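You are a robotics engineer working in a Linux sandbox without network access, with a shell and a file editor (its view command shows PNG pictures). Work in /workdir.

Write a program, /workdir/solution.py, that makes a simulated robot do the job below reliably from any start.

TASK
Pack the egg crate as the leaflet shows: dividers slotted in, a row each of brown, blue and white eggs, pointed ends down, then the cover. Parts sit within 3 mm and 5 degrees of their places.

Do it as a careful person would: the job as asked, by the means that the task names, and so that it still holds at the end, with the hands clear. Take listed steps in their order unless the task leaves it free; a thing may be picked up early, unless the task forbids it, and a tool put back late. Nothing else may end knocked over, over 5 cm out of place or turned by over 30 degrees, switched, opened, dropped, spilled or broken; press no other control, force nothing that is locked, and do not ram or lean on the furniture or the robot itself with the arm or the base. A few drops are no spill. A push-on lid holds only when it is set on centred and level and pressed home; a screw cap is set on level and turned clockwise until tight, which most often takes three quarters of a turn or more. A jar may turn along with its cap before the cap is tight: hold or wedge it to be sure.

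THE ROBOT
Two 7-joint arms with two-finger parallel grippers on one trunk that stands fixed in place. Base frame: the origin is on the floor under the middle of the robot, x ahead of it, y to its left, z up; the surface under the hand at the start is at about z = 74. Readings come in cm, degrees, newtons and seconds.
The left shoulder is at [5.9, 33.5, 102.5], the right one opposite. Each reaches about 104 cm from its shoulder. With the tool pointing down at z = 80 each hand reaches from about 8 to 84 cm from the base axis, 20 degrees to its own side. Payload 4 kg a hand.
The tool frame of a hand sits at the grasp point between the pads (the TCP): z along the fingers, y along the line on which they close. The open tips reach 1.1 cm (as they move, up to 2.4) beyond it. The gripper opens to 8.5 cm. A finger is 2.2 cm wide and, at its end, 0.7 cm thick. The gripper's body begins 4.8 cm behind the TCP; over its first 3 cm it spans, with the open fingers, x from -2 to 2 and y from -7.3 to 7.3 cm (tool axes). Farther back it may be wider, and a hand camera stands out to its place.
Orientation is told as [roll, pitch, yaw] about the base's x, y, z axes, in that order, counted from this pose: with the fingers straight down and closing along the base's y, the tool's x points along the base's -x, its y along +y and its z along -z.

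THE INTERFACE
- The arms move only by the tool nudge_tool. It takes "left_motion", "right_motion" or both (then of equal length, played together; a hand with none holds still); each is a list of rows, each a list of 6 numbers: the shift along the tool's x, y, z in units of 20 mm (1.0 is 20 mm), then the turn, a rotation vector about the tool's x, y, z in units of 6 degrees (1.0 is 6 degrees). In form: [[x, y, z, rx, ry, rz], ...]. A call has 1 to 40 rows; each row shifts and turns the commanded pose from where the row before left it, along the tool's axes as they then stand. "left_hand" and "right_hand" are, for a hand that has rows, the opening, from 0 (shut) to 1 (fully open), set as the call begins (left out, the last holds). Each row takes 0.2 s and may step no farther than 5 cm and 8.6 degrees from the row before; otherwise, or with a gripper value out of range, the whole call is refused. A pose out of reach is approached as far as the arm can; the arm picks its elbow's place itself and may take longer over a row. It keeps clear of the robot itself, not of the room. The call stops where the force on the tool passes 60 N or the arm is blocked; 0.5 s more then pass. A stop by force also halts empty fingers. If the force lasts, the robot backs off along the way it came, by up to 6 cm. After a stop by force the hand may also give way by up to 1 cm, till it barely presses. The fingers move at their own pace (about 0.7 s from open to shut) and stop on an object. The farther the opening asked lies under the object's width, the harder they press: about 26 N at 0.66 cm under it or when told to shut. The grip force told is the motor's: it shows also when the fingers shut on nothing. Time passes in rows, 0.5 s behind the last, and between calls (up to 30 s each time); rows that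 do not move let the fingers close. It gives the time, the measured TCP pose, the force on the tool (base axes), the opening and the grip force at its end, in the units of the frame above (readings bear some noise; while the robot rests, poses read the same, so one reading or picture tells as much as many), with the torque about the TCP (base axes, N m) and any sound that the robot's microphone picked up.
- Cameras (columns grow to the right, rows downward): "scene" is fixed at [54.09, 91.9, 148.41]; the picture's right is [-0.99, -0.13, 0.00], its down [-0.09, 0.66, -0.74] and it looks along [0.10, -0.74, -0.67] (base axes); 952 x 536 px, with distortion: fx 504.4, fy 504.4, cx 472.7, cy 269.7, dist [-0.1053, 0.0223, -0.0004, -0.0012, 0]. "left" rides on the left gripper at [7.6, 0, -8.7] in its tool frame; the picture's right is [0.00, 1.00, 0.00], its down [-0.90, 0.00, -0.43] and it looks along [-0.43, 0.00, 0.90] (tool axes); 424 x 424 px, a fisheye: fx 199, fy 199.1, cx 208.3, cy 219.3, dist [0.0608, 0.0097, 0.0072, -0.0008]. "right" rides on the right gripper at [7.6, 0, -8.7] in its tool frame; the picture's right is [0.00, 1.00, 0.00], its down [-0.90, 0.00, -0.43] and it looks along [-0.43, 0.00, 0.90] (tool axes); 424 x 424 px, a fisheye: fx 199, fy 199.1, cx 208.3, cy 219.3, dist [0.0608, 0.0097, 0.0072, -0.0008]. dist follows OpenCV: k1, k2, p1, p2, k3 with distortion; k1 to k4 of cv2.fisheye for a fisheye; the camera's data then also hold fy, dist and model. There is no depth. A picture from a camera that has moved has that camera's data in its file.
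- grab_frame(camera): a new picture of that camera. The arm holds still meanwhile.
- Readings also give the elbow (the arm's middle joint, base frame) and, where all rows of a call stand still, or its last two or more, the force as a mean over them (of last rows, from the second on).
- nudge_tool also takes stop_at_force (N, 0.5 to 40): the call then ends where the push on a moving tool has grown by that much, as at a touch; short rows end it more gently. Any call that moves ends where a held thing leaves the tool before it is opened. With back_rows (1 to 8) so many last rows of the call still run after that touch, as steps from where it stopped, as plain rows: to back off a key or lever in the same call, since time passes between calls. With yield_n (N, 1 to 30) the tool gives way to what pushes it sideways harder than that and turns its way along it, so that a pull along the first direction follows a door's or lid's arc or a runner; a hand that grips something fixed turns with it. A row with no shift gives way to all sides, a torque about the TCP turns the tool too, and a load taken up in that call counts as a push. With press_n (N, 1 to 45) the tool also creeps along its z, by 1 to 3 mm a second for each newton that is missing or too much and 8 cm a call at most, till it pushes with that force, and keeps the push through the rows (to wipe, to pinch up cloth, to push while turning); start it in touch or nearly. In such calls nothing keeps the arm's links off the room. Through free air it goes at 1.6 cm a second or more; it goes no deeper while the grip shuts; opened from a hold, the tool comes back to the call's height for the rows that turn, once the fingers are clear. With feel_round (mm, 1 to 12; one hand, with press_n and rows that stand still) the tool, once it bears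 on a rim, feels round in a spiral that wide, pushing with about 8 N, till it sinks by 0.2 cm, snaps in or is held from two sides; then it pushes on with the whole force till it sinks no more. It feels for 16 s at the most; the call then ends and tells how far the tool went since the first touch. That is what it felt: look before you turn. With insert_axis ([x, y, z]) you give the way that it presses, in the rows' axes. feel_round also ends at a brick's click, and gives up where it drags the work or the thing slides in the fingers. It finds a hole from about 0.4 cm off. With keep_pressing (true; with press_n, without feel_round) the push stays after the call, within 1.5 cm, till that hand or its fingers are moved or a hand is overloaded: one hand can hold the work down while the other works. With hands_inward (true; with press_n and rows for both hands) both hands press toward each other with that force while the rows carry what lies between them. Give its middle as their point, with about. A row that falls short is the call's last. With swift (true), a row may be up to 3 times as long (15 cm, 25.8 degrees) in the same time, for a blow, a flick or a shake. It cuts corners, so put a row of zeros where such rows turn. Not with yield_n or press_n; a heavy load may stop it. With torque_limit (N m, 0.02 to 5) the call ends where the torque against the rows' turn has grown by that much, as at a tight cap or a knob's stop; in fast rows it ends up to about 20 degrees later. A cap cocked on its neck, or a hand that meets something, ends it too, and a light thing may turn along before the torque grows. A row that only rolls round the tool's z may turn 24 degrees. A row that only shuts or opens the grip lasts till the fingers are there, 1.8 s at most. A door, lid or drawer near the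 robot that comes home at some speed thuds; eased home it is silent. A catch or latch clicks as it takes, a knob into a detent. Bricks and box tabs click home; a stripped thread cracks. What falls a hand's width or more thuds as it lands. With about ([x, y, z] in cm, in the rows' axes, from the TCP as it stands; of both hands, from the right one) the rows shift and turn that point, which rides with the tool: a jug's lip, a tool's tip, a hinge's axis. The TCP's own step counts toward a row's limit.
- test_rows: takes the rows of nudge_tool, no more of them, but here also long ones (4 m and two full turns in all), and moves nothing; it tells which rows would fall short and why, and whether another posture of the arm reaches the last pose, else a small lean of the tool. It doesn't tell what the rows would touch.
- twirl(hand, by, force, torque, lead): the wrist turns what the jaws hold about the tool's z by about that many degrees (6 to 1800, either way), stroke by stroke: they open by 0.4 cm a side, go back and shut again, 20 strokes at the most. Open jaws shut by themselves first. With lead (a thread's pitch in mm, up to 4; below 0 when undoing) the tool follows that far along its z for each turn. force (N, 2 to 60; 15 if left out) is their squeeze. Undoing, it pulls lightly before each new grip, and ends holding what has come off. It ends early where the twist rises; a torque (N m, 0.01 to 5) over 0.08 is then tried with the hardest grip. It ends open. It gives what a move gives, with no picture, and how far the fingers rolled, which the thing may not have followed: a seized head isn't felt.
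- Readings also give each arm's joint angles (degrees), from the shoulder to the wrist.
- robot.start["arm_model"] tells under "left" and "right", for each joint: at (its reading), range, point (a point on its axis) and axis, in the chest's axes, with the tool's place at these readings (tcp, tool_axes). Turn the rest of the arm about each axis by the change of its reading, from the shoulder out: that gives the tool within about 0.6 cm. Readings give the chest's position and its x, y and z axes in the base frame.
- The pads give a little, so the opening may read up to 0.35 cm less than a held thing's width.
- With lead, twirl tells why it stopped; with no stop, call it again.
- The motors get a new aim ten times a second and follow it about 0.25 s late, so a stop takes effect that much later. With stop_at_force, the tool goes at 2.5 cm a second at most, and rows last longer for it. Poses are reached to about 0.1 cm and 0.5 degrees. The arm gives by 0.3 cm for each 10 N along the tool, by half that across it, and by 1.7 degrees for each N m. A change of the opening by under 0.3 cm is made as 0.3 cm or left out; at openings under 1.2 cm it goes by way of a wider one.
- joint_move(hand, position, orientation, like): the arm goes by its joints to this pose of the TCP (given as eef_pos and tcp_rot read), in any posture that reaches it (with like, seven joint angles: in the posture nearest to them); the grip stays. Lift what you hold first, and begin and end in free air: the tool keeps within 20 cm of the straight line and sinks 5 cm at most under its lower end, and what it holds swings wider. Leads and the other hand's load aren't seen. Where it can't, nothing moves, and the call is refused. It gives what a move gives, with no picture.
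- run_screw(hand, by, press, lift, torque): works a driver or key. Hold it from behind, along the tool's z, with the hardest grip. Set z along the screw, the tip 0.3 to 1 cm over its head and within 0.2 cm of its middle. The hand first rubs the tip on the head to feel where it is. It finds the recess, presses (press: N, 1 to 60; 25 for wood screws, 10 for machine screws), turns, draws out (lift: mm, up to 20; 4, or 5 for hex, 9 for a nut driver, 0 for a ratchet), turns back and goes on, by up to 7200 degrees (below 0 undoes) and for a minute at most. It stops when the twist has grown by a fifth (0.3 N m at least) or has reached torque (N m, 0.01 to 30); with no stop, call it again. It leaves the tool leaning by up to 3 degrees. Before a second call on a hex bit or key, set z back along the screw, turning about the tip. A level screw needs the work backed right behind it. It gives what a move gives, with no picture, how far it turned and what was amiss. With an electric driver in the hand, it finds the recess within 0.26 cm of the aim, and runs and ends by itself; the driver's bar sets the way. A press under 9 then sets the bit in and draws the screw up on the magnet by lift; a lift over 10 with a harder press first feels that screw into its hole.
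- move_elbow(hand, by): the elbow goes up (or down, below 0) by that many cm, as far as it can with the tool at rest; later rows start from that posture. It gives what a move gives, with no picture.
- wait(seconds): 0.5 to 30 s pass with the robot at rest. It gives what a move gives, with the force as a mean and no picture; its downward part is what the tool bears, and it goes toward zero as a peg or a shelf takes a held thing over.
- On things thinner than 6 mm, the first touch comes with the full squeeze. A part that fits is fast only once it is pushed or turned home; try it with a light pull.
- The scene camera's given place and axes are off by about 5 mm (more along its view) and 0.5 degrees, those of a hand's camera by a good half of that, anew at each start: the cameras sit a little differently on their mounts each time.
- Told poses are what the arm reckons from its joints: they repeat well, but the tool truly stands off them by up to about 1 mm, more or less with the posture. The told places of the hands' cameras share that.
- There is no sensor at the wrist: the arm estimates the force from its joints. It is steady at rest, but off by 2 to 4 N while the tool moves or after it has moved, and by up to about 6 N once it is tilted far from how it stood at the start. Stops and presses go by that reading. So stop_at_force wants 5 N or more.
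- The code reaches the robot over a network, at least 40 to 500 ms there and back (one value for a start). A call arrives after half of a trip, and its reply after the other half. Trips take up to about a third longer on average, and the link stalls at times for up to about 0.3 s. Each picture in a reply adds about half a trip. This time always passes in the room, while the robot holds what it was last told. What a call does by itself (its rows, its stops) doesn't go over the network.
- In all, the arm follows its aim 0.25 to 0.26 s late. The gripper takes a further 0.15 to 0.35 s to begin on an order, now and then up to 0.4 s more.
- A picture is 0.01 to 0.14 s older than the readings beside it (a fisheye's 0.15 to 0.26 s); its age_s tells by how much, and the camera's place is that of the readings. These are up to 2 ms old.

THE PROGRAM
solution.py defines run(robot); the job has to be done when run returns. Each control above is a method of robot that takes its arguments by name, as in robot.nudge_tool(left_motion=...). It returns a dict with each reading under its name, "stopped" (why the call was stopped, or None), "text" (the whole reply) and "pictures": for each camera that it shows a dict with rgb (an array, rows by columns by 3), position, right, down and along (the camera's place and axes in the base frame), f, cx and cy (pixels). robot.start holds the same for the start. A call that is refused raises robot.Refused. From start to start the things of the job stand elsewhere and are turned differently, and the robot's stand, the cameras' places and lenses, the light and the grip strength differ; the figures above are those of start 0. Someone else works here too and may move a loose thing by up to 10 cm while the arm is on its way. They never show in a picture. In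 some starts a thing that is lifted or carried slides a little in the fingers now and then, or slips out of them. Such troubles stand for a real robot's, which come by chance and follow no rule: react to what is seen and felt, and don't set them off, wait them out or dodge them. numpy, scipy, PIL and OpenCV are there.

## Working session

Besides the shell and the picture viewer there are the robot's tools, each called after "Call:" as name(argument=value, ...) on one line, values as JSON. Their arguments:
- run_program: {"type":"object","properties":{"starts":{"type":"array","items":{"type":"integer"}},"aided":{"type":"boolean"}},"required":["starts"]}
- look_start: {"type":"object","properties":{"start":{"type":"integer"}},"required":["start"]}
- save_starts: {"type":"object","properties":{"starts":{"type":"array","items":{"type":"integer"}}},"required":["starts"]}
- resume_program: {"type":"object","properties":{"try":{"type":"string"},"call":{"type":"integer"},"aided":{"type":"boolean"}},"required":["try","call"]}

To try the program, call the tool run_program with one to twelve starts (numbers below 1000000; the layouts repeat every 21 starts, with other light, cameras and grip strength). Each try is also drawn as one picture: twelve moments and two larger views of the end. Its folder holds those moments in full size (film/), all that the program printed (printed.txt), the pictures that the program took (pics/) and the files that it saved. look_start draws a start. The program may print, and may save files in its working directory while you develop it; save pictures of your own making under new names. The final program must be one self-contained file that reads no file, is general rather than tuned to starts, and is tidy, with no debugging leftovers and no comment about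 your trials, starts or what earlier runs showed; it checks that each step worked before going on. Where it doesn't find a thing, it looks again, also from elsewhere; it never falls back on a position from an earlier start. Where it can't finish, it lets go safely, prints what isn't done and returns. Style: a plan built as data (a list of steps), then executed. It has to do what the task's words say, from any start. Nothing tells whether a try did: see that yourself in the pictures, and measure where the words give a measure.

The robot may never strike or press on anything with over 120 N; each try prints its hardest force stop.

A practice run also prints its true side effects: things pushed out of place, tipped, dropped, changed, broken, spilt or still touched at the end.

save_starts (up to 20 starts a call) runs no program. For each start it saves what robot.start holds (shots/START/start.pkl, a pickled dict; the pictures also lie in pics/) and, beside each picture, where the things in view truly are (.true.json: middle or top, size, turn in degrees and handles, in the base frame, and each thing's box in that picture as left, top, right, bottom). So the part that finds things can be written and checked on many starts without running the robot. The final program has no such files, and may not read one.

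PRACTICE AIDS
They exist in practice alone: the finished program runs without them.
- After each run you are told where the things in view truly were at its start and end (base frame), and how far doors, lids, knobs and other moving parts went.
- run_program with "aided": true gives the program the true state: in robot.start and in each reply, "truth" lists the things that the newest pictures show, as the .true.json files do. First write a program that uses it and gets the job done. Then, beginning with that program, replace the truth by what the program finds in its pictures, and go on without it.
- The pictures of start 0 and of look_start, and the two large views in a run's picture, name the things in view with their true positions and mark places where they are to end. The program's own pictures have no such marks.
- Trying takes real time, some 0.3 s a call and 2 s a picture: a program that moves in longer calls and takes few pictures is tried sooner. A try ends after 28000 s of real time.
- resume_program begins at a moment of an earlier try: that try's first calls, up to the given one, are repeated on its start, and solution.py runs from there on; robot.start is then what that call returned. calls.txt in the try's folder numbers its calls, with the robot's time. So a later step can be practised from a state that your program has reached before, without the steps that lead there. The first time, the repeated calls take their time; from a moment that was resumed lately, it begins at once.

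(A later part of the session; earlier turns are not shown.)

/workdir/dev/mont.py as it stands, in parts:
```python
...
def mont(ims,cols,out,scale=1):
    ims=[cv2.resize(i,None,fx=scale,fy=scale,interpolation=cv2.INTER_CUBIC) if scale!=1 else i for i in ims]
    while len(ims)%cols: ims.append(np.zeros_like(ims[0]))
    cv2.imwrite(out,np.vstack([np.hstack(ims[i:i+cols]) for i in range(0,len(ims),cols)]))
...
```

View /tmp/a.png

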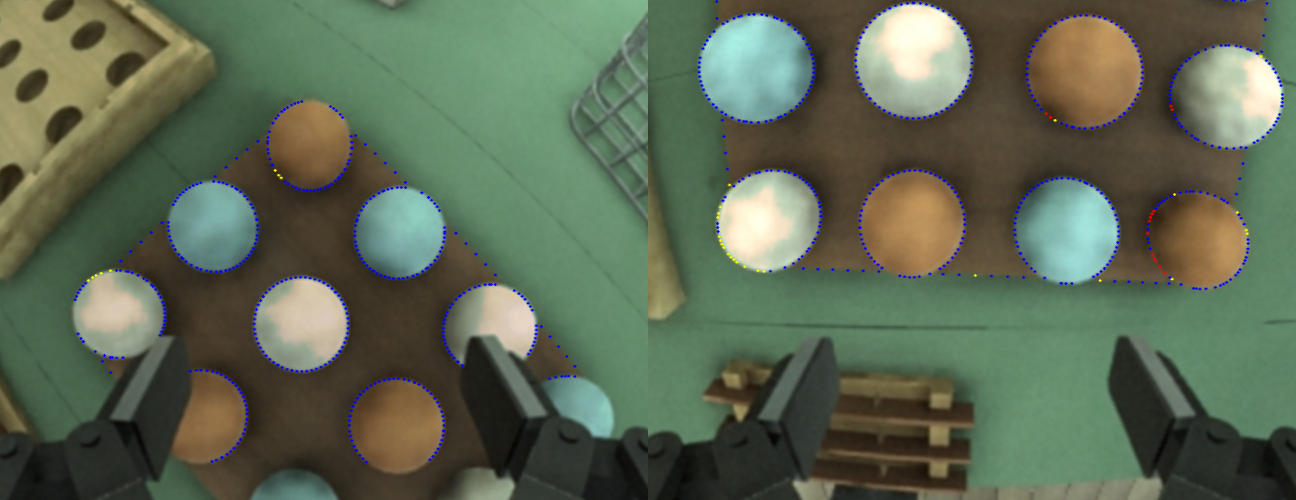

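```bash
cd /workdir && ls -la . dev runs && cat dev/p1_vision.py
```

```text
.:
total 32
drwxr-xr-x  7 agent agent 4096 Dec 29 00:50 .
drwxr-xr-x 22 root  root  4096 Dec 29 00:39 ..
drwxr-xr-x  2 agent agent 4096 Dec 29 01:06 dev
drwxr-xr-x  2 agent agent 4096 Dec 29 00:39 pics
drwxr-xr-x 10 agent agent 4096 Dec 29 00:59 runs
drwxr-xr-x 42 agent agent 4096 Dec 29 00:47 shots
-rw-r--r--  1 agent agent 3799 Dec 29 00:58 solution.py
drwxr-xr-x  3 agent agent 4096 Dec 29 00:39 start0

dev:
total 76
drwxr-xr-x 2 agent agent  4096 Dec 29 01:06 .
drwxr-xr-x 7 agent agent  4096 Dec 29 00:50 ..
-rw-r--r-- 1 agent agent  1670 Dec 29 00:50 base.py
-rw-r--r-- 1 agent agent  1589 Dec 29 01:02 cal1.py
-rw-r--r-- 1 agent agent  2922 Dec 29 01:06 dims.py
-rw-r--r-- 1 agent agent  1703 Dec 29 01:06 dims2.py
-rw-r--r-- 1 agent agent  2119 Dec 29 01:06 dims3.py
-rw-r--r-- 1 agent agent  1185 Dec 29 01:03 g1.py
-rw-r--r-- 1 agent agent  2550 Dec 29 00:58 geo.py
-rw-r--r-- 1 agent agent   697 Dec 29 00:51 mont.py
-rw-r--r-- 1 agent agent  1709 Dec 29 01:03 orth.py
-rw-r--r-- 1 agent agent 21011 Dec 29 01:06 p1_vision.py
-rw-r--r-- 1 agent agent   352 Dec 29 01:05 t1.py
-rw-r--r-- 1 agent agent  1099 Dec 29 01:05 util.py

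runs:
total 40
drwxr-xr-x 10 agent agent 4096 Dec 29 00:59 .
drwxr-xr-x  7 agent agent 4096 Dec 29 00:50 ..
drwxr-xr-x  4 agent agent 4096 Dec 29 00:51 003_start0
drwxr-xr-x  4 agent agent 4096 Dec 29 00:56 004_start0
drwxr-xr-x  4 agent agent 4096 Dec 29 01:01 005_start0
drwxr-xr-x  4 agent agent 4096 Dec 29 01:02 005_start11
drwxr-xr-x  4 agent agent 4096 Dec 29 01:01 005_start14
drwxr-xr-x  4 agent agent 4096 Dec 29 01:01 005_start16
drwxr-xr-x  4 agent agent 4096 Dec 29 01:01 005_start23
drwxr-xr-x  4 agent agent 4096 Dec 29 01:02 005_start3
"""Pack the egg crate: long dividers, short dividers, three rows of eggs, cover.

Lengths are in cm and angles in degrees. Every part is described by a small
solid model, which is fitted to the pictures of the hand cameras.
"""
import itertools

import cv2
import numpy as np
from scipy.spatial.transform import Rotation

UP = np.array([0.0, 0.0, 1.0])
TABLE_Z = 74.0


# ----------------------------------------------------------------- geometry

def turn(vector):
    """Rotation matrix of a rotation vector given in degrees."""
    return Rotation.from_rotvec(np.radians(vector)).as_matrix()


def turn_of(matrix):
    return np.degrees(Rotation.from_matrix(matrix).as_rotvec())


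def unit(v):
    return v / (np.linalg.norm(v, axis=-1, keepdims=True) + 1e-12)


def wrap(angle, period=360.0):
    return (angle + period / 2) % period - period / 2


def heading(v):
    return np.degrees(np.arctan2(v[1], v[0]))


def angle_between(a, b):
    return np.degrees(np.arccos(np.clip(unit(a) @ unit(b), -1, 1)))


class Pose:
    """A place and an orientation; called with points, it carries them into its parent frame."""

    def __init__(self, p=(0, 0, 0), R=None):
        self.p = np.array(p, float)
        self.R = np.eye(3) if R is None else R

    def __call__(self, points):
        return np.asarray(points, float) @ self.R.T + self.p

    def __matmul__(self, other):
        return Pose(self(other.p), self.R @ other.R)

    def inverse(self):
        return Pose(-self.R.T @ self.p, self.R.T)

    def shifted(self, by):
        return Pose(self.p + by, self.R)

    def stepped(self, step):
        """Shifted and turned along and about its own axes."""
        return self @ Pose(step[:3], turn(step[3:6]))

    @property
    def yaw(self):
        return heading(self.R[:, 0])

    @property
    def tilt(self):
        return angle_between(self.R[:, 2], UP)


def flat_pose(p, yaw):
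    return Pose(p, turn([0, 0, yaw]))


# ------------------------------------------------------------------- models

TABLE, PALE, PALE_SIDE, DARK, DARK_SIDE, RACK, RACK_SIDE, TRAY, TRAY_SIDE, \
    BOARD, BOARD_SIDE, HAND, HAND_SIDE, HOLE, BROWN, BLUE, WHITE = range(17)
EGG_COLOURS = {"brown": BROWN, "blue": BLUE, "white": WHITE}

# Usual colour of each surface once the table has been balanced to PALETTE[TABLE].
PALETTE = np.array([
    (100, 140, 108), (215, 188, 138), (135, 112, 72), (135, 88, 62), (70, 46, 32),
    (170, 135, 88), (95, 72, 45), (105, 68, 46), (70, 45, 30), (120, 95, 60), (90, 70, 45), (50, 50, 52),
    (40, 40, 42), (110, 88, 58), (175, 112, 68), (130, 168, 178), (200, 192, 182)], np.float32)



def colour_step(a, b):
    """The direction in colour that best tells b from a, whatever their shading."""
    spread = 0.06 * (np.outer(a, a) + np.outer(b, b)) + 200 * np.eye(3)
    return unit(np.linalg.solve(spread, b - a))


STEPS = np.array([[colour_step(a, b) for b in PALETTE] for a in PALETTE])

PITCH = 5.6
FLOOR_Z = 1.6
RIM_Z = 3.4
HOLE_RADIUS = 1.48
DIVIDER_HEIGHT = 1.8
EGG_RADIUS, EGG_BLUNT, EGG_POINTED = 2.15, 2.5, 3.2
EGG_SEAT_Z = 3.8
TRAY_PITCH = 6.4
RACK_PITCH = 3.4
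RACK_SEAT_Z = 1.7
LEDGE_Z = 2.2


def grid(pitch):
    return [((i - 1.5) * pitch, (j - 1) * pitch) for j in range(3) for i in range(4)]


def mirrored(boxes, axes):
    """Boxes (surface, x range, y range, z range) together with their mirror images."""
    for axis in axes:
        boxes = boxes + [b[:axis + 1] + ((-b[axis + 1][1], -b[axis + 1][0]),) + b[axis + 2:]
                         for b in boxes if b[axis + 1][0] != -b[axis + 1][1]]
    return boxes


def between_gaps(half_length, gaps, width):
    ends = [-half_length] + [g + s * width / 2 for g in gaps for s in (-1, 1)] + [half_length]
    return list(zip(ends[::2], ends[1::2]))


class Boxes:
    """A solid made of boxes, possibly with round holes in an upper face."""

    def __init__(self, boxes, holes=(), spacing=0.45):
        self.surface = np.array([b[0] for b in boxes])
        self.low, self.high = np.array([b[1:] for b in boxes], float).transpose(2, 0, 1)
        self.holes = np.array(holes, float).reshape(-1, 3)
        self.bound = np.linalg.norm(np.maximum(-self.low, self.high), axis=1).max()
        points, tangents = [], []
        for low, high in zip(self.low, self.high):
            for axis, sides in itertools.product(range(3), itertools.product((0, 1), repeat=2)):
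                count = max(1, int(round((high[axis] - low[axis]) / spacing)))
                share = np.insert(np.tile(sides, (count, 1)).astype(float), axis,
                                  (np.arange(count) + 0.5) / count, axis=1)
                points.append(low + share * (high - low))
                tangents.append(np.tile(np.eye(3)[axis], (count, 1)))
        points, tangents = np.vstack(points), np.vstack(tangents)
        around = np.array(list(itertools.product((-0.004, 0.004), repeat=3)))
        probes = (points[:, None] + around)[:, :, None]
        filled = ((probes > self.low) & (probes < self.high)).all(3).any(2).sum(1)
        self.points, self.tangents = points[filled == 2], tangents[filled == 2]

    def cast(self, origin, rays):
        """Distance and surface of the first hit of each ray."""
        inverse = 1 / np.where(abs(rays) < 1e-9, 1e-9, rays)[:, None]
        origin = np.reshape(origin, (-1, 1, 3))
        a, b = (self.low - origin) * inverse, (self.high - origin) * inverse
        enter = np.minimum(a, b)
        near = enter.max(2)
        near[(near > np.maximum(a, b).min(2)) | (near < 0)] = np.inf
        index, box = np.arange(len(rays)), near.argmin(1)
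        return near[index, box], self.surface[box] + (enter[index, box].argmax(1) != 2)

    def outline(self, eye):
        """Edge points, their tangents and the surface inside each (-1: to be found by casting)."""
        a = np.linspace(0, 2 * np.pi, 20, endpoint=False)
        spokes = np.stack([np.cos(a), np.sin(a), 0 * a], 1)
        rims = (self.holes[:, None] + HOLE_RADIUS * spokes).reshape(-1, 3)
        along = np.tile(np.cross(UP, spokes), (len(self.holes), 1))
        return (np.vstack([self.points, rims]), np.vstack([self.tangents, along]),
                np.r_[np.full(len(self.points), -1), np.full(len(rims), HOLE)])


class Ovoid:
    """An egg with its widest ring at the origin and its blunt end up."""

    def __init__(self, surface):
        self.surface, self.bound = surface, EGG_POINTED
        latitude, longitude = np.meshgrid(np.radians(np.arange(-87.5, 90, 5)),
                                          np.radians(np.arange(0, 360, 6)))
        ball = np.stack([np.cos(latitude) * np.cos(longitude), np.cos(latitude) * np.sin(longitude),
                         np.sin(latitude)], -1).reshape(-1, 3)
        radii = np.where(ball[:, 2:] > 0, self.radii(1), self.radii(-1))
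        self.points, self.normals = ball * radii, unit(ball / radii)

    @staticmethod
    def radii(side):
        return np.array([EGG_RADIUS, EGG_RADIUS, EGG_BLUNT if side > 0 else EGG_POINTED])

    def cast(self, origin, rays):
        best = np.full(len(rays), np.inf)
        for side in (1, -1):
            o, d = origin / self.radii(side), rays / self.radii(side)
            a, b, c = (d * d).sum(-1), (o * d).sum(-1), (o * o).sum(-1) - 1
            near = (-b - np.sqrt(np.maximum(b * b - a * c, 0))) / a
            hit = (b * b > a * c) & (near > 0) & (side * (o[..., 2] + near * d[:, 2]) >= 0)
            best = np.where(hit, np.minimum(best, near), best)
        return best, np.full(len(rays), self.surface)

    def outline(self, eye):
        sight = unit(-eye)
        u = unit(np.cross(sight, [0.8, 0.6, 0.1]))
        a = np.linspace(0, 2 * np.pi, 64, endpoint=False)[:, None]
        spokes = np.cos(a) * u + np.sin(a) * np.cross(sight, u)
        rays = self.points - eye
        index = ((rays / (rays @ sight)[:, None]) @ spokes.T).argmax(0)
        tangents = unit(np.cross(self.normals[index], rays[index]))
        return self.points[index], tangents, np.full(len(index), self.surface)


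def crate_shape(inner=(11.2, 8.4), slot=0.6, deep=0.52, wall=0.9, outer=(12.85, 10.05),
                ledge=LEDGE_Z, rim=RIM_Z):
    x, y = inner
    height = (FLOOR_Z, rim)
    boxes = [(PALE, (-outer[0], outer[0]), (-outer[1], outer[1]), (0, FLOOR_Z)),
             (PALE, (x + deep, x + wall), (-y - wall, y + wall), height),
             (PALE, (-x - deep, x + deep), (y + deep, y + wall), height),
             (PALE, (x + wall, outer[0]), (-outer[1], outer[1]), (FLOOR_Z, ledge)),
             (PALE, (-x - wall, x + wall), (y + wall, outer[1]), (FLOOR_Z, ledge))]
    boxes += [(PALE, (x, x + deep), span, height)
              for span in between_gaps(y + deep, (-PITCH / 2, PITCH / 2), slot)[1:]]
    boxes += [(PALE, span, (y, y + deep), height)
              for span in between_gaps(x, (-PITCH, 0, PITCH), slot)[2:]]
    return Boxes(mirrored(boxes, (0, 1)), [xy + (FLOOR_Z,) for xy in grid(PITCH)])


def divider_shape(half_length, notches, side, notch=0.6, half=0.2):
    """A divider about its middle; side is +1 with the notches above and -1 with them below."""
    edge = side * DIVIDER_HEIGHT / 2
    boxes = [(DARK, (-half_length, half_length), (-half, half), tuple(sorted((0, -edge))))]
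    boxes += [(DARK, span, (-half, half), tuple(sorted((0, edge))))
              for span in between_gaps(half_length, notches, notch)]
    return Boxes(boxes, spacing=0.3)


def rack_seats(count):
    return [(i - (count - 1) / 2) * RACK_PITCH for i in range(count)]


def rack_shape(count, post=(6.25, 7.5), margin=1.55, base=0.7, top=1.6, slot=0.66):
    half = rack_seats(count)[-1] + margin
    boxes = [(BOARD, (-post[1], post[1]), (-half, half), (0, base))]
    boxes += [(RACK, post, span, (base, top)) for span in between_gaps(half, rack_seats(count), slot)]
    return Boxes(mirrored(boxes, (0,)))


def tray_shape(half=(12.8, 9.6), top=1.6):
    return Boxes([(TRAY, (-half[0], half[0]), (-half[1], half[1]), (0, top))], spacing=0.8)


def cover_shape(outer=(12.85, 10.05), wall=0.6, skirt=4.6, top=5.05, slat=(1.7, 3.9), edge=7.85,
                batten=(3.45, 5.0), batten_y=3.9, batten_z=5.85, bar=(5.55, 0.85), bar_z=(6.3, 7.5)):
    x, y = outer
    boxes = [(PALE, (x - wall, x), (-y, y), (0, skirt)),
             (PALE, (wall - x, x - wall), (y - wall, y), (0, skirt)),
             (PALE, (-x, x), slat, (skirt, top)),
             (PALE, (-x, x), (edge, y), (skirt, top)),
             (DARK, batten, (-batten_y, batten_y), (top, batten_z)),
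             (DARK, batten, (-0.6, 0.6), (batten_z, bar_z[0])),
             (DARK, (-bar[0], bar[0]), (-bar[1], bar[1]), bar_z)]
    return Boxes(mirrored(boxes, (0, 1)))


def tip_reach(opening):
    """How far the fingertips reach beyond the TCP."""
    return 1.05 + np.sqrt(5.715 ** 2 - (opening / 2 - 0.5) ** 2) - 4.31


def pad_shape(opening, half=1.1, inner=0.0, thick=0.68, short=0.3):
    tip, y = tip_reach(opening) - short, opening / 2
    return Boxes(mirrored([(HAND, (-half, half), (y + inner, y + thick), (tip - 3.4, tip))], (1,)),
                 spacing=0.15)


def hand_shape(opening):
    """What hides the view behind the pads, generously sized."""
    tip, y = tip_reach(opening), opening / 2
    return Boxes(mirrored([(HAND, (-1.0, 1.0), (y + 0.3, y + 1.3), (tip - 4, tip - 0.9)),
                           (HAND, (-1.5, 1.6), (y - 0.1, y + 6.5), (-8, tip - 3.1)),
                           (HAND, (-2.0, 2.1), (max(0.1, y - 1.4), y + 6.5), (-8, tip - 5.0)),
                           (HAND, (-2.0, 2.3), (-9, 9), (-12, -4.6))], (1,)), spacing=50)


SHAPES = {
    "crate": crate_shape(),
    "long": divider_shape(11.65, (-PITCH, 0, PITCH), 1),
    "short": divider_shape(8.85, (-PITCH / 2, PITCH / 2), -1),
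    "long rack": rack_shape(2),
    "short rack": rack_shape(3),
    "tray": tray_shape(),
    "cover": cover_shape(),
    **{colour: Ovoid(surface) for colour, surface in EGG_COLOURS.items()},
}


class Thing:
    def __init__(self, kind, pose, shape=None):
        self.kind, self.pose, self.shape = kind, pose, shape or SHAPES[kind]


def cast(things, origin, rays):
    """Distance and surface of the first hit of each ray; a miss counts as the table."""
    depth, surface = np.full(len(rays), np.inf), np.full(len(rays), TABLE)
    for thing in things:
        local = rays @ thing.pose.R
        start = np.broadcast_to(thing.pose.inverse()(origin), local.shape)
        near = np.flatnonzero((np.cross(start, local) ** 2).sum(1) < thing.shape.bound ** 2)
        if len(near):
            d, s = thing.shape.cast(start[near], local[near])
            closer = d < depth[near]
            depth[near[closer]], surface[near[closer]] = d[closer], s[closer]
    return depth, surface


# ----------------------------------------------------------------- pictures

class Camera:
    """What has been learnt about a hand camera: errors of its mount and lens, and the pads' place."""

    MOUNT = Pose([7.65, 0, -8.65], np.array([[0, 1, 0], [-0.9028, 0, -0.43], [-0.43, 0, 0.9028]]).T)

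    def __init__(self):
        self.error = np.zeros(9)
        self.pads = Pose()
        self.table_z = TABLE_Z
        self.gain = None


class View:
    """One picture of a hand camera, balanced on the colour of the table."""

    def __init__(self, picture, camera, opening):
        self.camera, self.opening, self.picture = camera, opening, picture
        axes = np.array([picture["right"], picture["down"], picture["along"]]).T
        self.told = Pose(picture["position"], Rotation.from_matrix(axes).as_matrix())
        self.tool = self.told @ camera.MOUNT.inverse()
        self.set_error(camera.error)
        raw = cv2.GaussianBlur(picture["rgb"].astype(np.float32), (0, 0), 0.6)
        r, g, b = cv2.blur(raw, (5, 5))[::3, ::3].reshape(-1, 3).T
        table = (g > 1.13 * r) & (g > 1.05 * b) & (b > 0.85 * r) & (g > 12) & (g < 235)
        if table.sum() > 300 or camera.gain is None:
            chosen = table if table.sum() > 300 else g > 12
            camera.gain = PALETTE[TABLE] / np.median(np.c_[r, g, b][chosen], axis=0)
        self.image = raw * camera.gain.astype(np.float32)
        clipped = np.clip((raw - 232) / 15, 0, 1)
        for c in (1, 0):
            lacking = np.maximum(1.08 * self.image[..., c + 1] - self.image[..., c], 0)
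            self.image[..., c] += lacking * clipped[..., c]
        pads = self.tool @ camera.pads
        self.hand = [Thing("pads", pads, pad_shape(opening)), Thing("hand", pads, hand_shape(opening))]

    def set_error(self, error):
        picture = self.picture
        self.eye = self.told.stepped(error)
        self.focal = np.array([picture["f"], picture["fy"]]) * (1 + error[6] / 100)
        self.centre = np.array([picture["cx"], picture["cy"]]) + error[7:9]

    def stretch(self, angle):
        k, a = self.picture["dist"], angle * angle
        return 1 + a * (k[0] + a * (k[1] + a * (k[2] + a * k[3])))

    def project(self, points):
        q = (points - self.eye.p) @ self.eye.R
        radius = np.hypot(q[..., 0], q[..., 1]) + 1e-12
        angle = np.minimum(np.arctan2(radius, q[..., 2]), 1.6)
        return q[..., :2] * (angle * self.stretch(angle) / radius)[..., None] * self.focal + self.centre

    def rays(self, pixels):
        q = (pixels - self.centre) / self.focal
        angle = radius = np.linalg.norm(q, axis=-1, keepdims=True)
        for _ in range(8):
            angle = radius / self.stretch(angle)
        return np.concatenate([unit(q) * np.sin(angle), np.cos(angle)], -1) @ self.eye.R.T

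    def inside(self, pixels):
        size = np.array(self.image.shape[1::-1])
        return ((pixels > 4) & (pixels < size - 5)).all(-1) & (
            np.linalg.norm((pixels - self.centre) / self.focal, axis=-1) < 1.17)

    def colours(self, pixels):
        pixels = pixels.astype(np.float32)
        return cv2.remap(self.image, pixels[..., 0], pixels[..., 1], cv2.INTER_LINEAR,
                         borderMode=cv2.BORDER_REPLICATE)

    def edges(self, thing, scene, margin=1.8):
        """The clear edges of a thing: own points, directions across them and colour steps."""
        points, tangents, within = thing.shape.outline(thing.pose.inverse()(self.eye.p))
        world = thing.pose(points)
        pixels = self.project(world)
        keep = self.inside(pixels)
        points, tangents, within, world, pixels = (
            a[keep] for a in (points, tangents, within, world, pixels))
        along = unit(self.project(world + 0.01 * tangents @ thing.pose.R.T) - pixels)
        across = along[:, ::-1] * (-1, 1)
        offsets = np.array([-margin, -0.25, 0.25, margin])[:, None, None]
        rays = self.rays(pixels + offsets * across).reshape(-1, 3)
        solids = [t for t in scene if t is not thing] + [thing] * isinstance(thing.shape, Boxes)
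        depth, surface = (a.reshape(4, -1) for a in cast(solids, self.eye.p, rays))
        distance = np.linalg.norm(world - self.eye.p, axis=1)
        seen = depth[1:3].min(0) > distance - 0.25
        seen &= (within >= 0) | (depth[1:3].min(0) < distance + 0.25)
        seen &= (surface[0] == surface[1]) & (surface[2] == surface[3])
        if thing.kind != "pads":
            seen &= ~np.isin(surface, (HAND, HAND_SIDE)).any(0)
        seen &= (within != HOLE) | ((surface == PALE).all(0) & (depth.min(0) > distance - 0.8))
        before, after = np.where(within >= 0, within, surface[1]), surface[2]
        seen &= (before != after) & (np.minimum(before, after) != HAND)
        return points[seen], across[seen], STEPS[before, after][seen]

    def find_edges(self, world, across, steps, reach):
        """Where each edge lies in the picture, looking reach pixels to either side."""
        pixels = self.project(world)
        if not len(pixels):
            return pixels, np.zeros(0, bool)
        offsets = np.arange(-reach - 1.5, reach + 1.6, 0.5)
        line = pixels[:, None] + offsets[:, None] * across[:, None]
        aside = 0.8 * (across[:, ::-1] * (1, -1))[:, None]
        colours = (self.colours(line - aside) + self.colours(line) + self.colours(line + aside)) / 3
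        level = (colours * steps[:, None]).sum(2)
        slope = (level[:, 4:] - level[:, :-4]) / 2
        offsets = offsets[2:-2]
        peak = (slope[:, 1:-1] >= slope[:, :-2]) & (slope[:, 1:-1] >= slope[:, 2:])
        merit = peak * slope[:, 1:-1] / (1 + (offsets[1:-1] / reach) ** 2)
        index, k = np.arange(len(pixels)), merit.argmax(1) + 1
        a, b, c = (slope[index, k + d] for d in (-1, 0, 1))
        found = offsets[k] + 0.25 * np.clip((a - c) / np.minimum(a - 2 * b + c, -1e-6), -2, 2)
        return pixels + found[:, None] * across, merit.max(1) > 2.5


def solve(residuals, count, scale, prior):
    """Robust least squares for a small step; prior is the spread allowed to each unknown."""
    start = residuals(np.zeros(count))
    slopes = np.stack([(residuals(0.01 * e) - start) / 0.01 for e in np.eye(count)], 1)
    step = np.zeros(count)
    for _ in range(8):
        weights = 1 / (1 + ((start + slopes @ step) / scale) ** 2)
        normal = slopes.T @ (weights[:, None] * slopes) + np.diag(1 / np.square(prior))
        step = -np.linalg.solve(normal, slopes.T @ (weights * start))
    return step, start + slopes @ step, np.sqrt(np.diag(np.linalg.inv(normal)))


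class Fit:
    """How well a model agrees with the pictures: edges expected, share found, doubt per pixel."""

    def __init__(self, expected, residuals, doubt):
        self.expected, self.doubt = expected, doubt
        self.share = (abs(residuals) < 0.9).sum() / max(expected, 1)

    def good(self, share=0.6, expected=25):
        return self.share >= share and self.expected >= expected


ON_TABLE = (0, 1, 5)


def fit(group, views, scene, free=ON_TABLE, reaches=(6, 3, 2), spread=None):
    """Move the things of the group as one, in the first one's free axes, onto their edges."""
    spread = np.full(len(free), 3.0) if spread is None else spread
    scene = [t for t in scene if t not in group] + list(group)

    def motion(step):
        full = np.zeros(6)
        full[list(free)] = step
        return group[0].pose.stepped(full) @ group[0].pose.inverse()

    for reach in reaches:
        matches, expected = [], 0
        for view, thing in itertools.product(views, group):
            points, across, steps = view.edges(thing, scene + view.hand)
            found, clear = view.find_edges(thing.pose(points), across, steps, reach)
            matches.append((view, thing.pose(points)[clear], across[clear], found[clear]))
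            expected += len(points)

        def residuals(step):
            move = motion(step)
            return np.concatenate([((view.project(move(world)) - found) * across).sum(1)
                                   for view, world, across, found in matches])

        step, left, doubt = solve(residuals, len(free), reach / 4, spread)
        move = motion(step)
        for thing in group:
            thing.pose = move @ thing.pose
    return Fit(expected, left, doubt)
```

```bash
cd /workdir && cat dev/base.py && cat dev/util.py && cat dev/cal1.py && cat dev/mont.py && cat solution.py | tail -80; nproc; python3 -c "import numpy, scipy, cv2; print(numpy.__version__, scipy.__version__, cv2.__version__)"
```

```text
import numpy as np, cv2, pickle, time
from scipy.spatial.transform import Rotation as Rot
R0=np.diag([-1.,1,-1])
def ori(roll=0,pitch=0,yaw=0): return Rot.from_euler('xyz',[roll,pitch,yaw],degrees=True).as_matrix()@R0
def rpy(R): return Rot.from_matrix(R@R0).as_euler('xyz',degrees=True)
def rows_to(p0,Ra,p1,Rb,step=4.0,turn=8.0):
    rv=Rot.from_matrix(Ra.T@Rb).as_rotvec()
    n=max(1,int(np.ceil(np.linalg.norm(p1-p0)/step)),int(np.ceil(np.degrees(np.linalg.norm(rv))/turn)))
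    out=[];R=Ra
    for i in range(n):
        out.append(list(R.T@(p1-p0)/n/2)+list(np.degrees(rv)/n/6))
        R=R@Rot.from_rotvec(rv/n).as_matrix()
    return [[float(v) for v in r] for r in out]
class B:
    def __init__(s,robot): s.r=robot; s.last=robot.start; s.log=[]
    def pose(s,h): return np.array(s.last[h+'_eef_pos']),ori(*s.last[h+'_tcp_rot'])
    def go(s,h,p,R,grip=None,step=4.0,**k):
        p0,Ra=s.pose(h)
        rows=rows_to(p0,Ra,np.array(p,float),R,step)
        a={h+'_motion':rows}
        if grip is not None:a[h+'_hand']=grip
        t=time.time()
        s.last=s.r.nudge_tool(**a,**k)
        L=s.last
        print('go',h,np.round(p,2),rpy(R).round(2),'->',L[h+'_eef_pos'],L[h+'_tcp_rot'],'F',L[h+'_ft_force'],'op',L[h+'_opening'],L[h+'_gripper_force'],'t',L['t'],L['stopped'],list(L.get('pictures',{})),'%.1fs'%(time.time()-t))
        return L
    def snap(s,h,tag=''):
        t=time.time()
        L=s.r.grab_frame(camera=h)
        d={k:v for k,v in L.items()}
        d['tag']=tag; d['cam']=h; d['prev']={k:v for k,v in s.last.items() if k!='pictures'}
        s.log.append(d)
        return L
    def save(s): pickle.dump(s.log,open('log.pkl','wb'))
import sys,pickle;sys.path.insert(0,'/workdir/dev')
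from p1_vision import *
from scipy.optimize import least_squares
from mont import mont
np.set_printoptions(suppress=True,linewidth=200,precision=3)
CAL=pickle.load(open('/tmp/cal.pkl','rb'))
def views(st,tag,h):
    L=pickle.load(open('/workdir/runs/005_start%d/log.pkl'%st,'rb'));cam=Camera();x=CAL[st,h];cam.error=x[7:16].copy();cam.table_z=x[3]-1.6
    return [View(d['pictures'][h],cam,d['prev'][h+'_opening']) for d in L if d['tag']==tag and d['cam']==h],L[0]['truth0'],x
def draw(v,things,scene,s=2,reach=2,crop=None):
    im=cv2.resize(np.ascontiguousarray(np.clip(v.image*.95,0,255).astype(np.uint8)[:,:,::-1]),None,fx=s,fy=s,interpolation=cv2.INTER_CUBIC)
    for t in things:
        P,n,w=v.edges(t,scene);X=t.pose(P);q,ok=v.find_edges(X,n,w,reach);u=v.project(X);r=abs(((u-q)*n).sum(1))
        for a,o,e in zip(u,ok,r): cv2.circle(im,tuple(np.round(((a+.5)*s-.5)*16).astype(int)),12,(0,0,255) if not o else (255,0,0) if e<.8 else (0,255,255),-1,cv2.LINE_AA,4)
    if crop: im=im[crop[1]*s:crop[3]*s,crop[0]*s:crop[2]*s]
    return im
import sys;sys.path.insert(0,'dev')
from geo import *
np.set_printoptions(suppress=True,linewidth=200)
def W(x,P): return P@Rz(x[2]).T+[x[0],x[1],x[3]]
OUT={}
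for st in (0,3,11,14,23):
  L=pickle.load(open('runs/005_start%d/log.pkl'%st,'rb'))
  cr=L[0]['truth0'][0]
  for h in('left','right'):
    C=[Cam(d['pictures'][d['cam']]) for d in L if d['tag']=='crate' and d['cam']==h]
    for c in C: c.img*=130/np.median(c.img[30:200,100:320,1])
    x=np.array([*cr['centre'][:2],cr['yaw'],75.3,1.5,5.6,5.6,0,0,0,0,0,0,0,0,0])
    def setc(x,C=C):
        for c in C: c.corr(x[7:13]); c.f=np.array([199,199.1])*(1+x[13]/100); c.c=np.array([208.3,219.3])+x[14:16]
    for rad in (8,6,4,3,2,2):
        setc(x);P,T,D=holes(*x[4:7]);R=Rz(x[2])
        M=[measure(c,W(x,P),T@R.T,D@R.T,np.array([.4,.4,.2]),rad) for c in C]
        def res(x):
            setc(x);X=W(x,holes(*x[4:7])[0])
            return np.concatenate([((c.proj(X)-q)*n).sum(1)[ok] for c,(q,n,ok) in zip(C,M)]+[x[13:16]*(.3 if rad<4 else 30),(x[5:7]-5.6)*1000])
        s=least_squares(res,x,loss='soft_l1',f_scale=.3);x=s.x
    print(st,h,cr['centre'],x.round(3),np.median(abs(s.fun)).round(3),len(s.fun))
    setc(x);X=W(x,holes(*x[4:7])[0]);out=[]
    for c,(q,n,ok) in zip(C,M):
        def r(d): return ((c.proj(W(x[:4]+d,holes(*x[4:7])[0]))-q)*n).sum(1)[ok]
        s=least_squares(r,np.zeros(4),loss='cauchy',f_scale=.3);out.append([*s.x,np.median(abs(s.fun))])
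    print('    per view std x,y,yaw,z',np.std(out,0)[:4].round(3),'res',np.mean(out,0)[4].round(3))
    OUT[st,h]=x
pickle.dump(OUT,open('/tmp/cal.pkl','wb'))
import sys,pickle,cv2,numpy as np
def mont(ims,cols,out,scale=1):
    ims=[cv2.resize(i,None,fx=scale,fy=scale,interpolation=cv2.INTER_CUBIC) if scale!=1 else i for i in ims]
    while len(ims)%cols: ims.append(np.zeros_like(ims[0]))
    cv2.imwrite(out,np.vstack([np.hstack(ims[i:i+cols]) for i in range(0,len(ims),cols)]))
if __name__=='__main__':
    L=pickle.load(open(sys.argv[1]+'/log.pkl','rb'))
    idx=[int(a) for a in sys.argv[4:]] or range(len(L))
    ims=[]
    for i in idx:
        im=np.ascontiguousarray(L[i]['pictures'][L[i]['cam']]['rgb'][:,:,::-1]); cv2.putText(im,str(i),(4,20),0,.6,(0,255,255),1); ims.append(im)
    mont(ims,int(sys.argv[2]),'/tmp/m.png',float(sys.argv[3]))
import numpy as np, cv2, pickle, time
from scipy.spatial.transform import Rotation as Rot
R0=np.diag([-1.,1,-1])
def ori(roll=0,pitch=0,yaw=0): return Rot.from_euler('xyz',[roll,pitch,yaw],degrees=True).as_matrix()@R0
def rpy(R): return Rot.from_matrix(R@R0).as_euler('xyz',degrees=True)
def rows_to(p0,Ra,p1,Rb,step=4.0,turn=8.0):
    rv=Rot.from_matrix(Ra.T@Rb).as_rotvec()
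    n=max(1,int(np.ceil(np.linalg.norm(p1-p0)/step)),int(np.ceil(np.degrees(np.linalg.norm(rv))/turn)))
    out=[];R=Ra
    for i in range(n):
        out.append(list(R.T@(p1-p0)/n/2)+list(np.degrees(rv)/n/6))
        R=R@Rot.from_rotvec(rv/n).as_matrix()
    return [[float(v) for v in r] for r in out]
class B:
    def __init__(s,robot): s.r=robot; s.last=robot.start; s.log=[]
    def pose(s,h): return np.array(s.last[h+'_eef_pos']),ori(*s.last[h+'_tcp_rot'])
    def go(s,h,p,R,grip=None,step=4.0,**k):
        p0,Ra=s.pose(h)
        rows=rows_to(p0,Ra,np.array(p,float),R,step)
        a={h+'_motion':rows}
        if grip is not None:a[h+'_hand']=grip
        t=time.time()
        s.last=s.r.nudge_tool(**a,**k)
        L=s.last
        print('go',h,np.round(p,2),rpy(R).round(2),'->',L[h+'_eef_pos'],L[h+'_tcp_rot'],'F',L[h+'_ft_force'],'op',L[h+'_opening'],L[h+'_gripper_force'],'t',L['t'],L['stopped'],list(L.get('pictures',{})),'%.1fs'%(time.time()-t))
        return L
    def snap(s,h,tag=''):
        t=time.time()
        L=s.r.grab_frame(camera=h)
        d={k:v for k,v in L.items()}
        d['tag']=tag; d['cam']=h; d['prev']={k:v for k,v in s.last.items() if k!='pictures'}
        s.log.append(d)
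        return L
    def save(s): pickle.dump(s.log,open('log.pkl','wb'))
def T(az,tilt):
    return Rot.from_euler('z',az,degrees=True).as_matrix()@Rot.from_euler('y',-tilt,degrees=True).as_matrix()@ori(0,0,180)
def run(robot):
    b=B(robot)
    tr=robot.start['truth']; print(tr[0])
    cr=[e for e in tr if e['name']=='egg crate'][0]; c=np.array(cr['centre'])*[1,1,0]
    def view(h,p,R,tag,grip=None):
        b.go(h,p,R,grip=grip,step=3.0); b.last=robot.wait(seconds=0.5); b.snap(h,tag); b.log[-1]['truth0']=tr
    j=robot.start['right_joint angles'][6]
    b.go('left',[47,32,100],ori(0,0,90))
    b.go('right',[47,-18,100],ori(0,0,-90 if j>0 else 90))
    view('left',[47,30,98],T(0,25),'over')
    view('right',[47,-14,98],T(0,25),'over')
    b.go('right',[50,-30,98],T(0,25))
    for d,az,t in [((0,0,86),-100,20),((0,0,84),-90,0),((0,0,86),-50,25),((-3,0,92),0,25),((-3,0,84),0,15),((-2,0,82),0,40),((-2,0,85),45,25),((-4,0,85),80,10)]:
        view('left',c+d,T(az,t),'crate')
    for g in (0.62,0.2,0.05):
        b.last=robot.nudge_tool(left_motion=[[0]*6],left_hand=g);b.last=robot.wait(seconds=0.5); b.snap('left','grip')
    b.go('left',[62,25,95],T(0,25),grip=1.0)
    for p,az,t in [([66,46,90],0,25),([70,46,88],-90,15),([64,46,88],0,0),([70,40,88],-90,-10)]:
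        view('left',p,T(az,t),'cover')
    lg=np.mean([e['centre'] for e in tr if e['name']=='long divider'],0)*[1,1,0]
    for d,az,t in [((0,0,84),-90,20),((0,0,81),-45,25),((0,0,81),0,5)]:
        view('left',lg+d,T(az,t),'long')
    b.go('left',[50,45,98],T(0,25))
    sh=np.mean([e['centre'] for e in tr if e['name']=='short divider'],0)*[1,1,0]
    for d,az,t in [((0,0,84),90,20),((0,0,82),45,25),((-2,0,82),0,5)]:
        view('right',sh+d,T(az,t),'short')
    for p,az,t in [([68,-18,90],0,25),([70,-18,85],45,35),([62,-18,85],0,0),([74,-18,85],0,55)]:
        view('right',p,T(az,t),'eggs')
    for d,az,t in [((-5,-3,92),35,35),((-3,-2,84),35,40),((-4,-3,85),75,30),((-5,-4,85),0,30),((-8,-8,85),35,10)]:
        view('right',c+d,T(az,t),'crate')
    for g in (0.62,0.2,0.05):
        b.last=robot.nudge_tool(right_motion=[[0]*6],right_hand=g);b.last=robot.wait(seconds=0.5); b.snap('right','grip')
    b.save()
2
2.3.5 1.16.1 4.12.0
```

```bash
cd /workdir && ls /tmp/cal.pkl; python3 - <<'E'
import sys;sys.path.insert(0,'dev')
import pickle,cv2,numpy as np
from mont import mont
ims=[]
for st in (0,3,11,14,16,23):
    L=pickle.load(open('runs/005_start%d/log.pkl'%st,'rb'))
    for d in L[:2]:
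        ims.append(np.ascontiguousarray(d['pictures'][d['cam']]['rgb'][:,:,::-1]))
mont(ims,4,'/tmp/m.png')
print([ (i,d['tag'],d['cam']) for i,d in enumerate(L)])
print(L[0]['truth0'])
print(L[0]['prev']['text'])
E
```

```text
/tmp/cal.pkl
[(0, 'over', 'left'), (1, 'over', 'right'), (2, 'crate', 'left'), (3, 'crate', 'left'), (4, 'crate', 'left'), (5, 'crate', 'left'), (6, 'crate', 'left'), (7, 'crate', 'left'), (8, 'crate', 'left'), (9, 'crate', 'left'), (10, 'grip', 'left'), (11, 'grip', 'left'), (12, 'grip', 'left'), (13, 'cover', 'left'), (14, 'cover', 'left'), (15, 'cover', 'left'), (16, 'cover', 'left'), (17, 'long', 'left'), (18, 'long', 'left'), (19, 'long', 'left'), (20, 'short', 'right'), (21, 'short', 'right'), (22, 'short', 'right'), (23, 'eggs', 'right'), (24, 'eggs', 'right'), (25, 'eggs', 'right'), (26, 'eggs', 'right'), (27, 'crate', 'right'), (28, 'crate', 'right'), (29, 'crate', 'right'), (30, 'crate', 'right'), (31, 'crate', 'right'), (32, 'grip', 'right'), (33, 'grip', 'right'), (34, 'grip', 'right')]
[{'name': 'egg crate', 'centre': [68.5, 13.3, 75.7], 'size': [25.7, 20.1, 3.4], 'yaw': -90.0, 'tilt': 0, 'foot_top_z': [74.0, 77.4]}, {'name': 'long divider', 'centre': [48.7, 31.8, 75.7], 'size': [23.3, 0.4, 1.8], 'yaw': -67.0, 'tilt': 0, 'foot_top_z': [74.8, 76.6]}, {'name': 'long divider', 'centre': [51.8, 33.1, 75.7], 'size': [23.3, 0.4, 1.8], 'yaw': -67.0, 'tilt': 0, 'foot_top_z': [74.8, 76.6]}, {'name': 'short divider', 'centre': [45.5, -9.0, 75.7], 'size': [17.7, 0.4, 1.8], 'yaw': -93.0, 'tilt': 0, 'foot_top_z': [74.8, 76.6]}, {'name': 'short divider', 'centre': [48.9, -9.2, 75.7], 'size': [17.7, 0.4, 1.8], 'yaw': -93.0, 'tilt': 0, 'foot_top_z': [74.8, 76.6]}, {'name': 'short divider', 'centre': [52.3, -9.4, 75.7], 'size': [17.7, 0.4, 1.8], 'yaw':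 -93.0, 'tilt': 0, 'foot_top_z': [74.8, 76.6]}, {'name': 'white egg', 'centre': [70.3, -28.5, 77.4], 'size': [4.3, 4.3, 5.7], 'yaw': -92.0, 'tilt': 0, 'foot_top_z': [74.6, 80.3]}, {'name': 'white egg', 'centre': [64.7, -9.1, 77.4], 'size': [4.3, 4.3, 5.7], 'yaw': -92.0, 'tilt': 0, 'foot_top_z': [74.6, 80.3]}, {'name': 'white egg', 'centre': [77.0, -22.4, 77.4], 'size': [4.3, 4.3, 5.7], 'yaw': -92.0, 'tilt': 0, 'foot_top_z': [74.6, 80.3]}, {'name': 'white egg', 'centre': [70.8, -15.8, 77.4], 'size': [4.3, 4.3, 5.7], 'yaw': -92.0, 'tilt': 0, 'foot_top_z': [74.6, 80.3]}, {'name': 'blue egg', 'centre': [64.2, -21.9, 77.4], 'size': [4.3, 4.3, 5.7], 'yaw': -92.0, 'tilt': 0, 'foot_top_z': [74.6, 80.3]}, {'name': 'blue egg', 'centre': [76.7, -28.8, 77.4], 'size': [4.3, 4.3, 5.7], 'yaw': -92.0, 'tilt': 0, 'foot_top_z': [74.6, 80.3]}, {'name': 'blue egg', 'centre': [71.1, -9.4, 77.4], 'size': [4.3, 4.3, 5.7], 'yaw': -92.0, 'tilt': 0, 'foot_top_z': [74.6, 80.3]}, {'name': 'blue egg', 'centre': [77.2, -16.0, 77.4], 'size': [4.3, 4.3, 5.7], 'yaw': -92.0, 'tilt': 0, 'foot_top_z': [74.6, 80.3]}, {'name': 'brown egg', 'centre': [70.6, -22.2, 77.4], 'size': [4.3, 4.3, 5.7], 'yaw': -92.0, 'tilt': 0, 'foot_top_z': [74.6, 80.3]}, {'name': 'brown egg', 'centre': [64.4, -15.5, 77.4], 'size': [4.3, 4.3, 5.7], 'yaw': -92.0, 'tilt': 0, 'foot_top_z': [74.6, 80.3]}]
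t: 10.6
left_eef_pos: [47.03, 30.01, 97.98]
left_tcp_rot: [-0.1, 24.8, 179.7]
left_ft_force: [-0.1, -0.7, 0.1]
left_mean force: [-0.15, -0.64, 0.06]
left_wrist_torque: [-0.02, 0.22, 0.09]
left_opening: 8.51
left_gripper_force: 0.0
left_joint angles: [-3.7, 4.0, -10.1, 121.9, 6.6, 29.6, -11.0]
left_elbow: [8.79, 33.7, 144.5]
right_eef_pos: [47.07, -18.01, 99.95]
right_tcp_rot: [0.1, 0.2, -89.7]
right_ft_force: [0.9, 1.3, 0.9]
right_mean force: [0.96, 1.29, 0.96]
right_wrist_torque: [-0.34, 0.14, 0.12]
right_opening: 8.51
right_gripper_force: 0.1
right_joint angles: [3.1, 21.7, -23.6, 90.4, 8.9, 69.6, 62.0]
right_elbow: [21.29, -32.79, 141.71]
chest position: [-0.01, -0.0, 102.46]
chest axes: [[1.0, 0.0, 0.0], [0.0, 1.0, 0.0], [0.0, 0.0, 1.0]]
```

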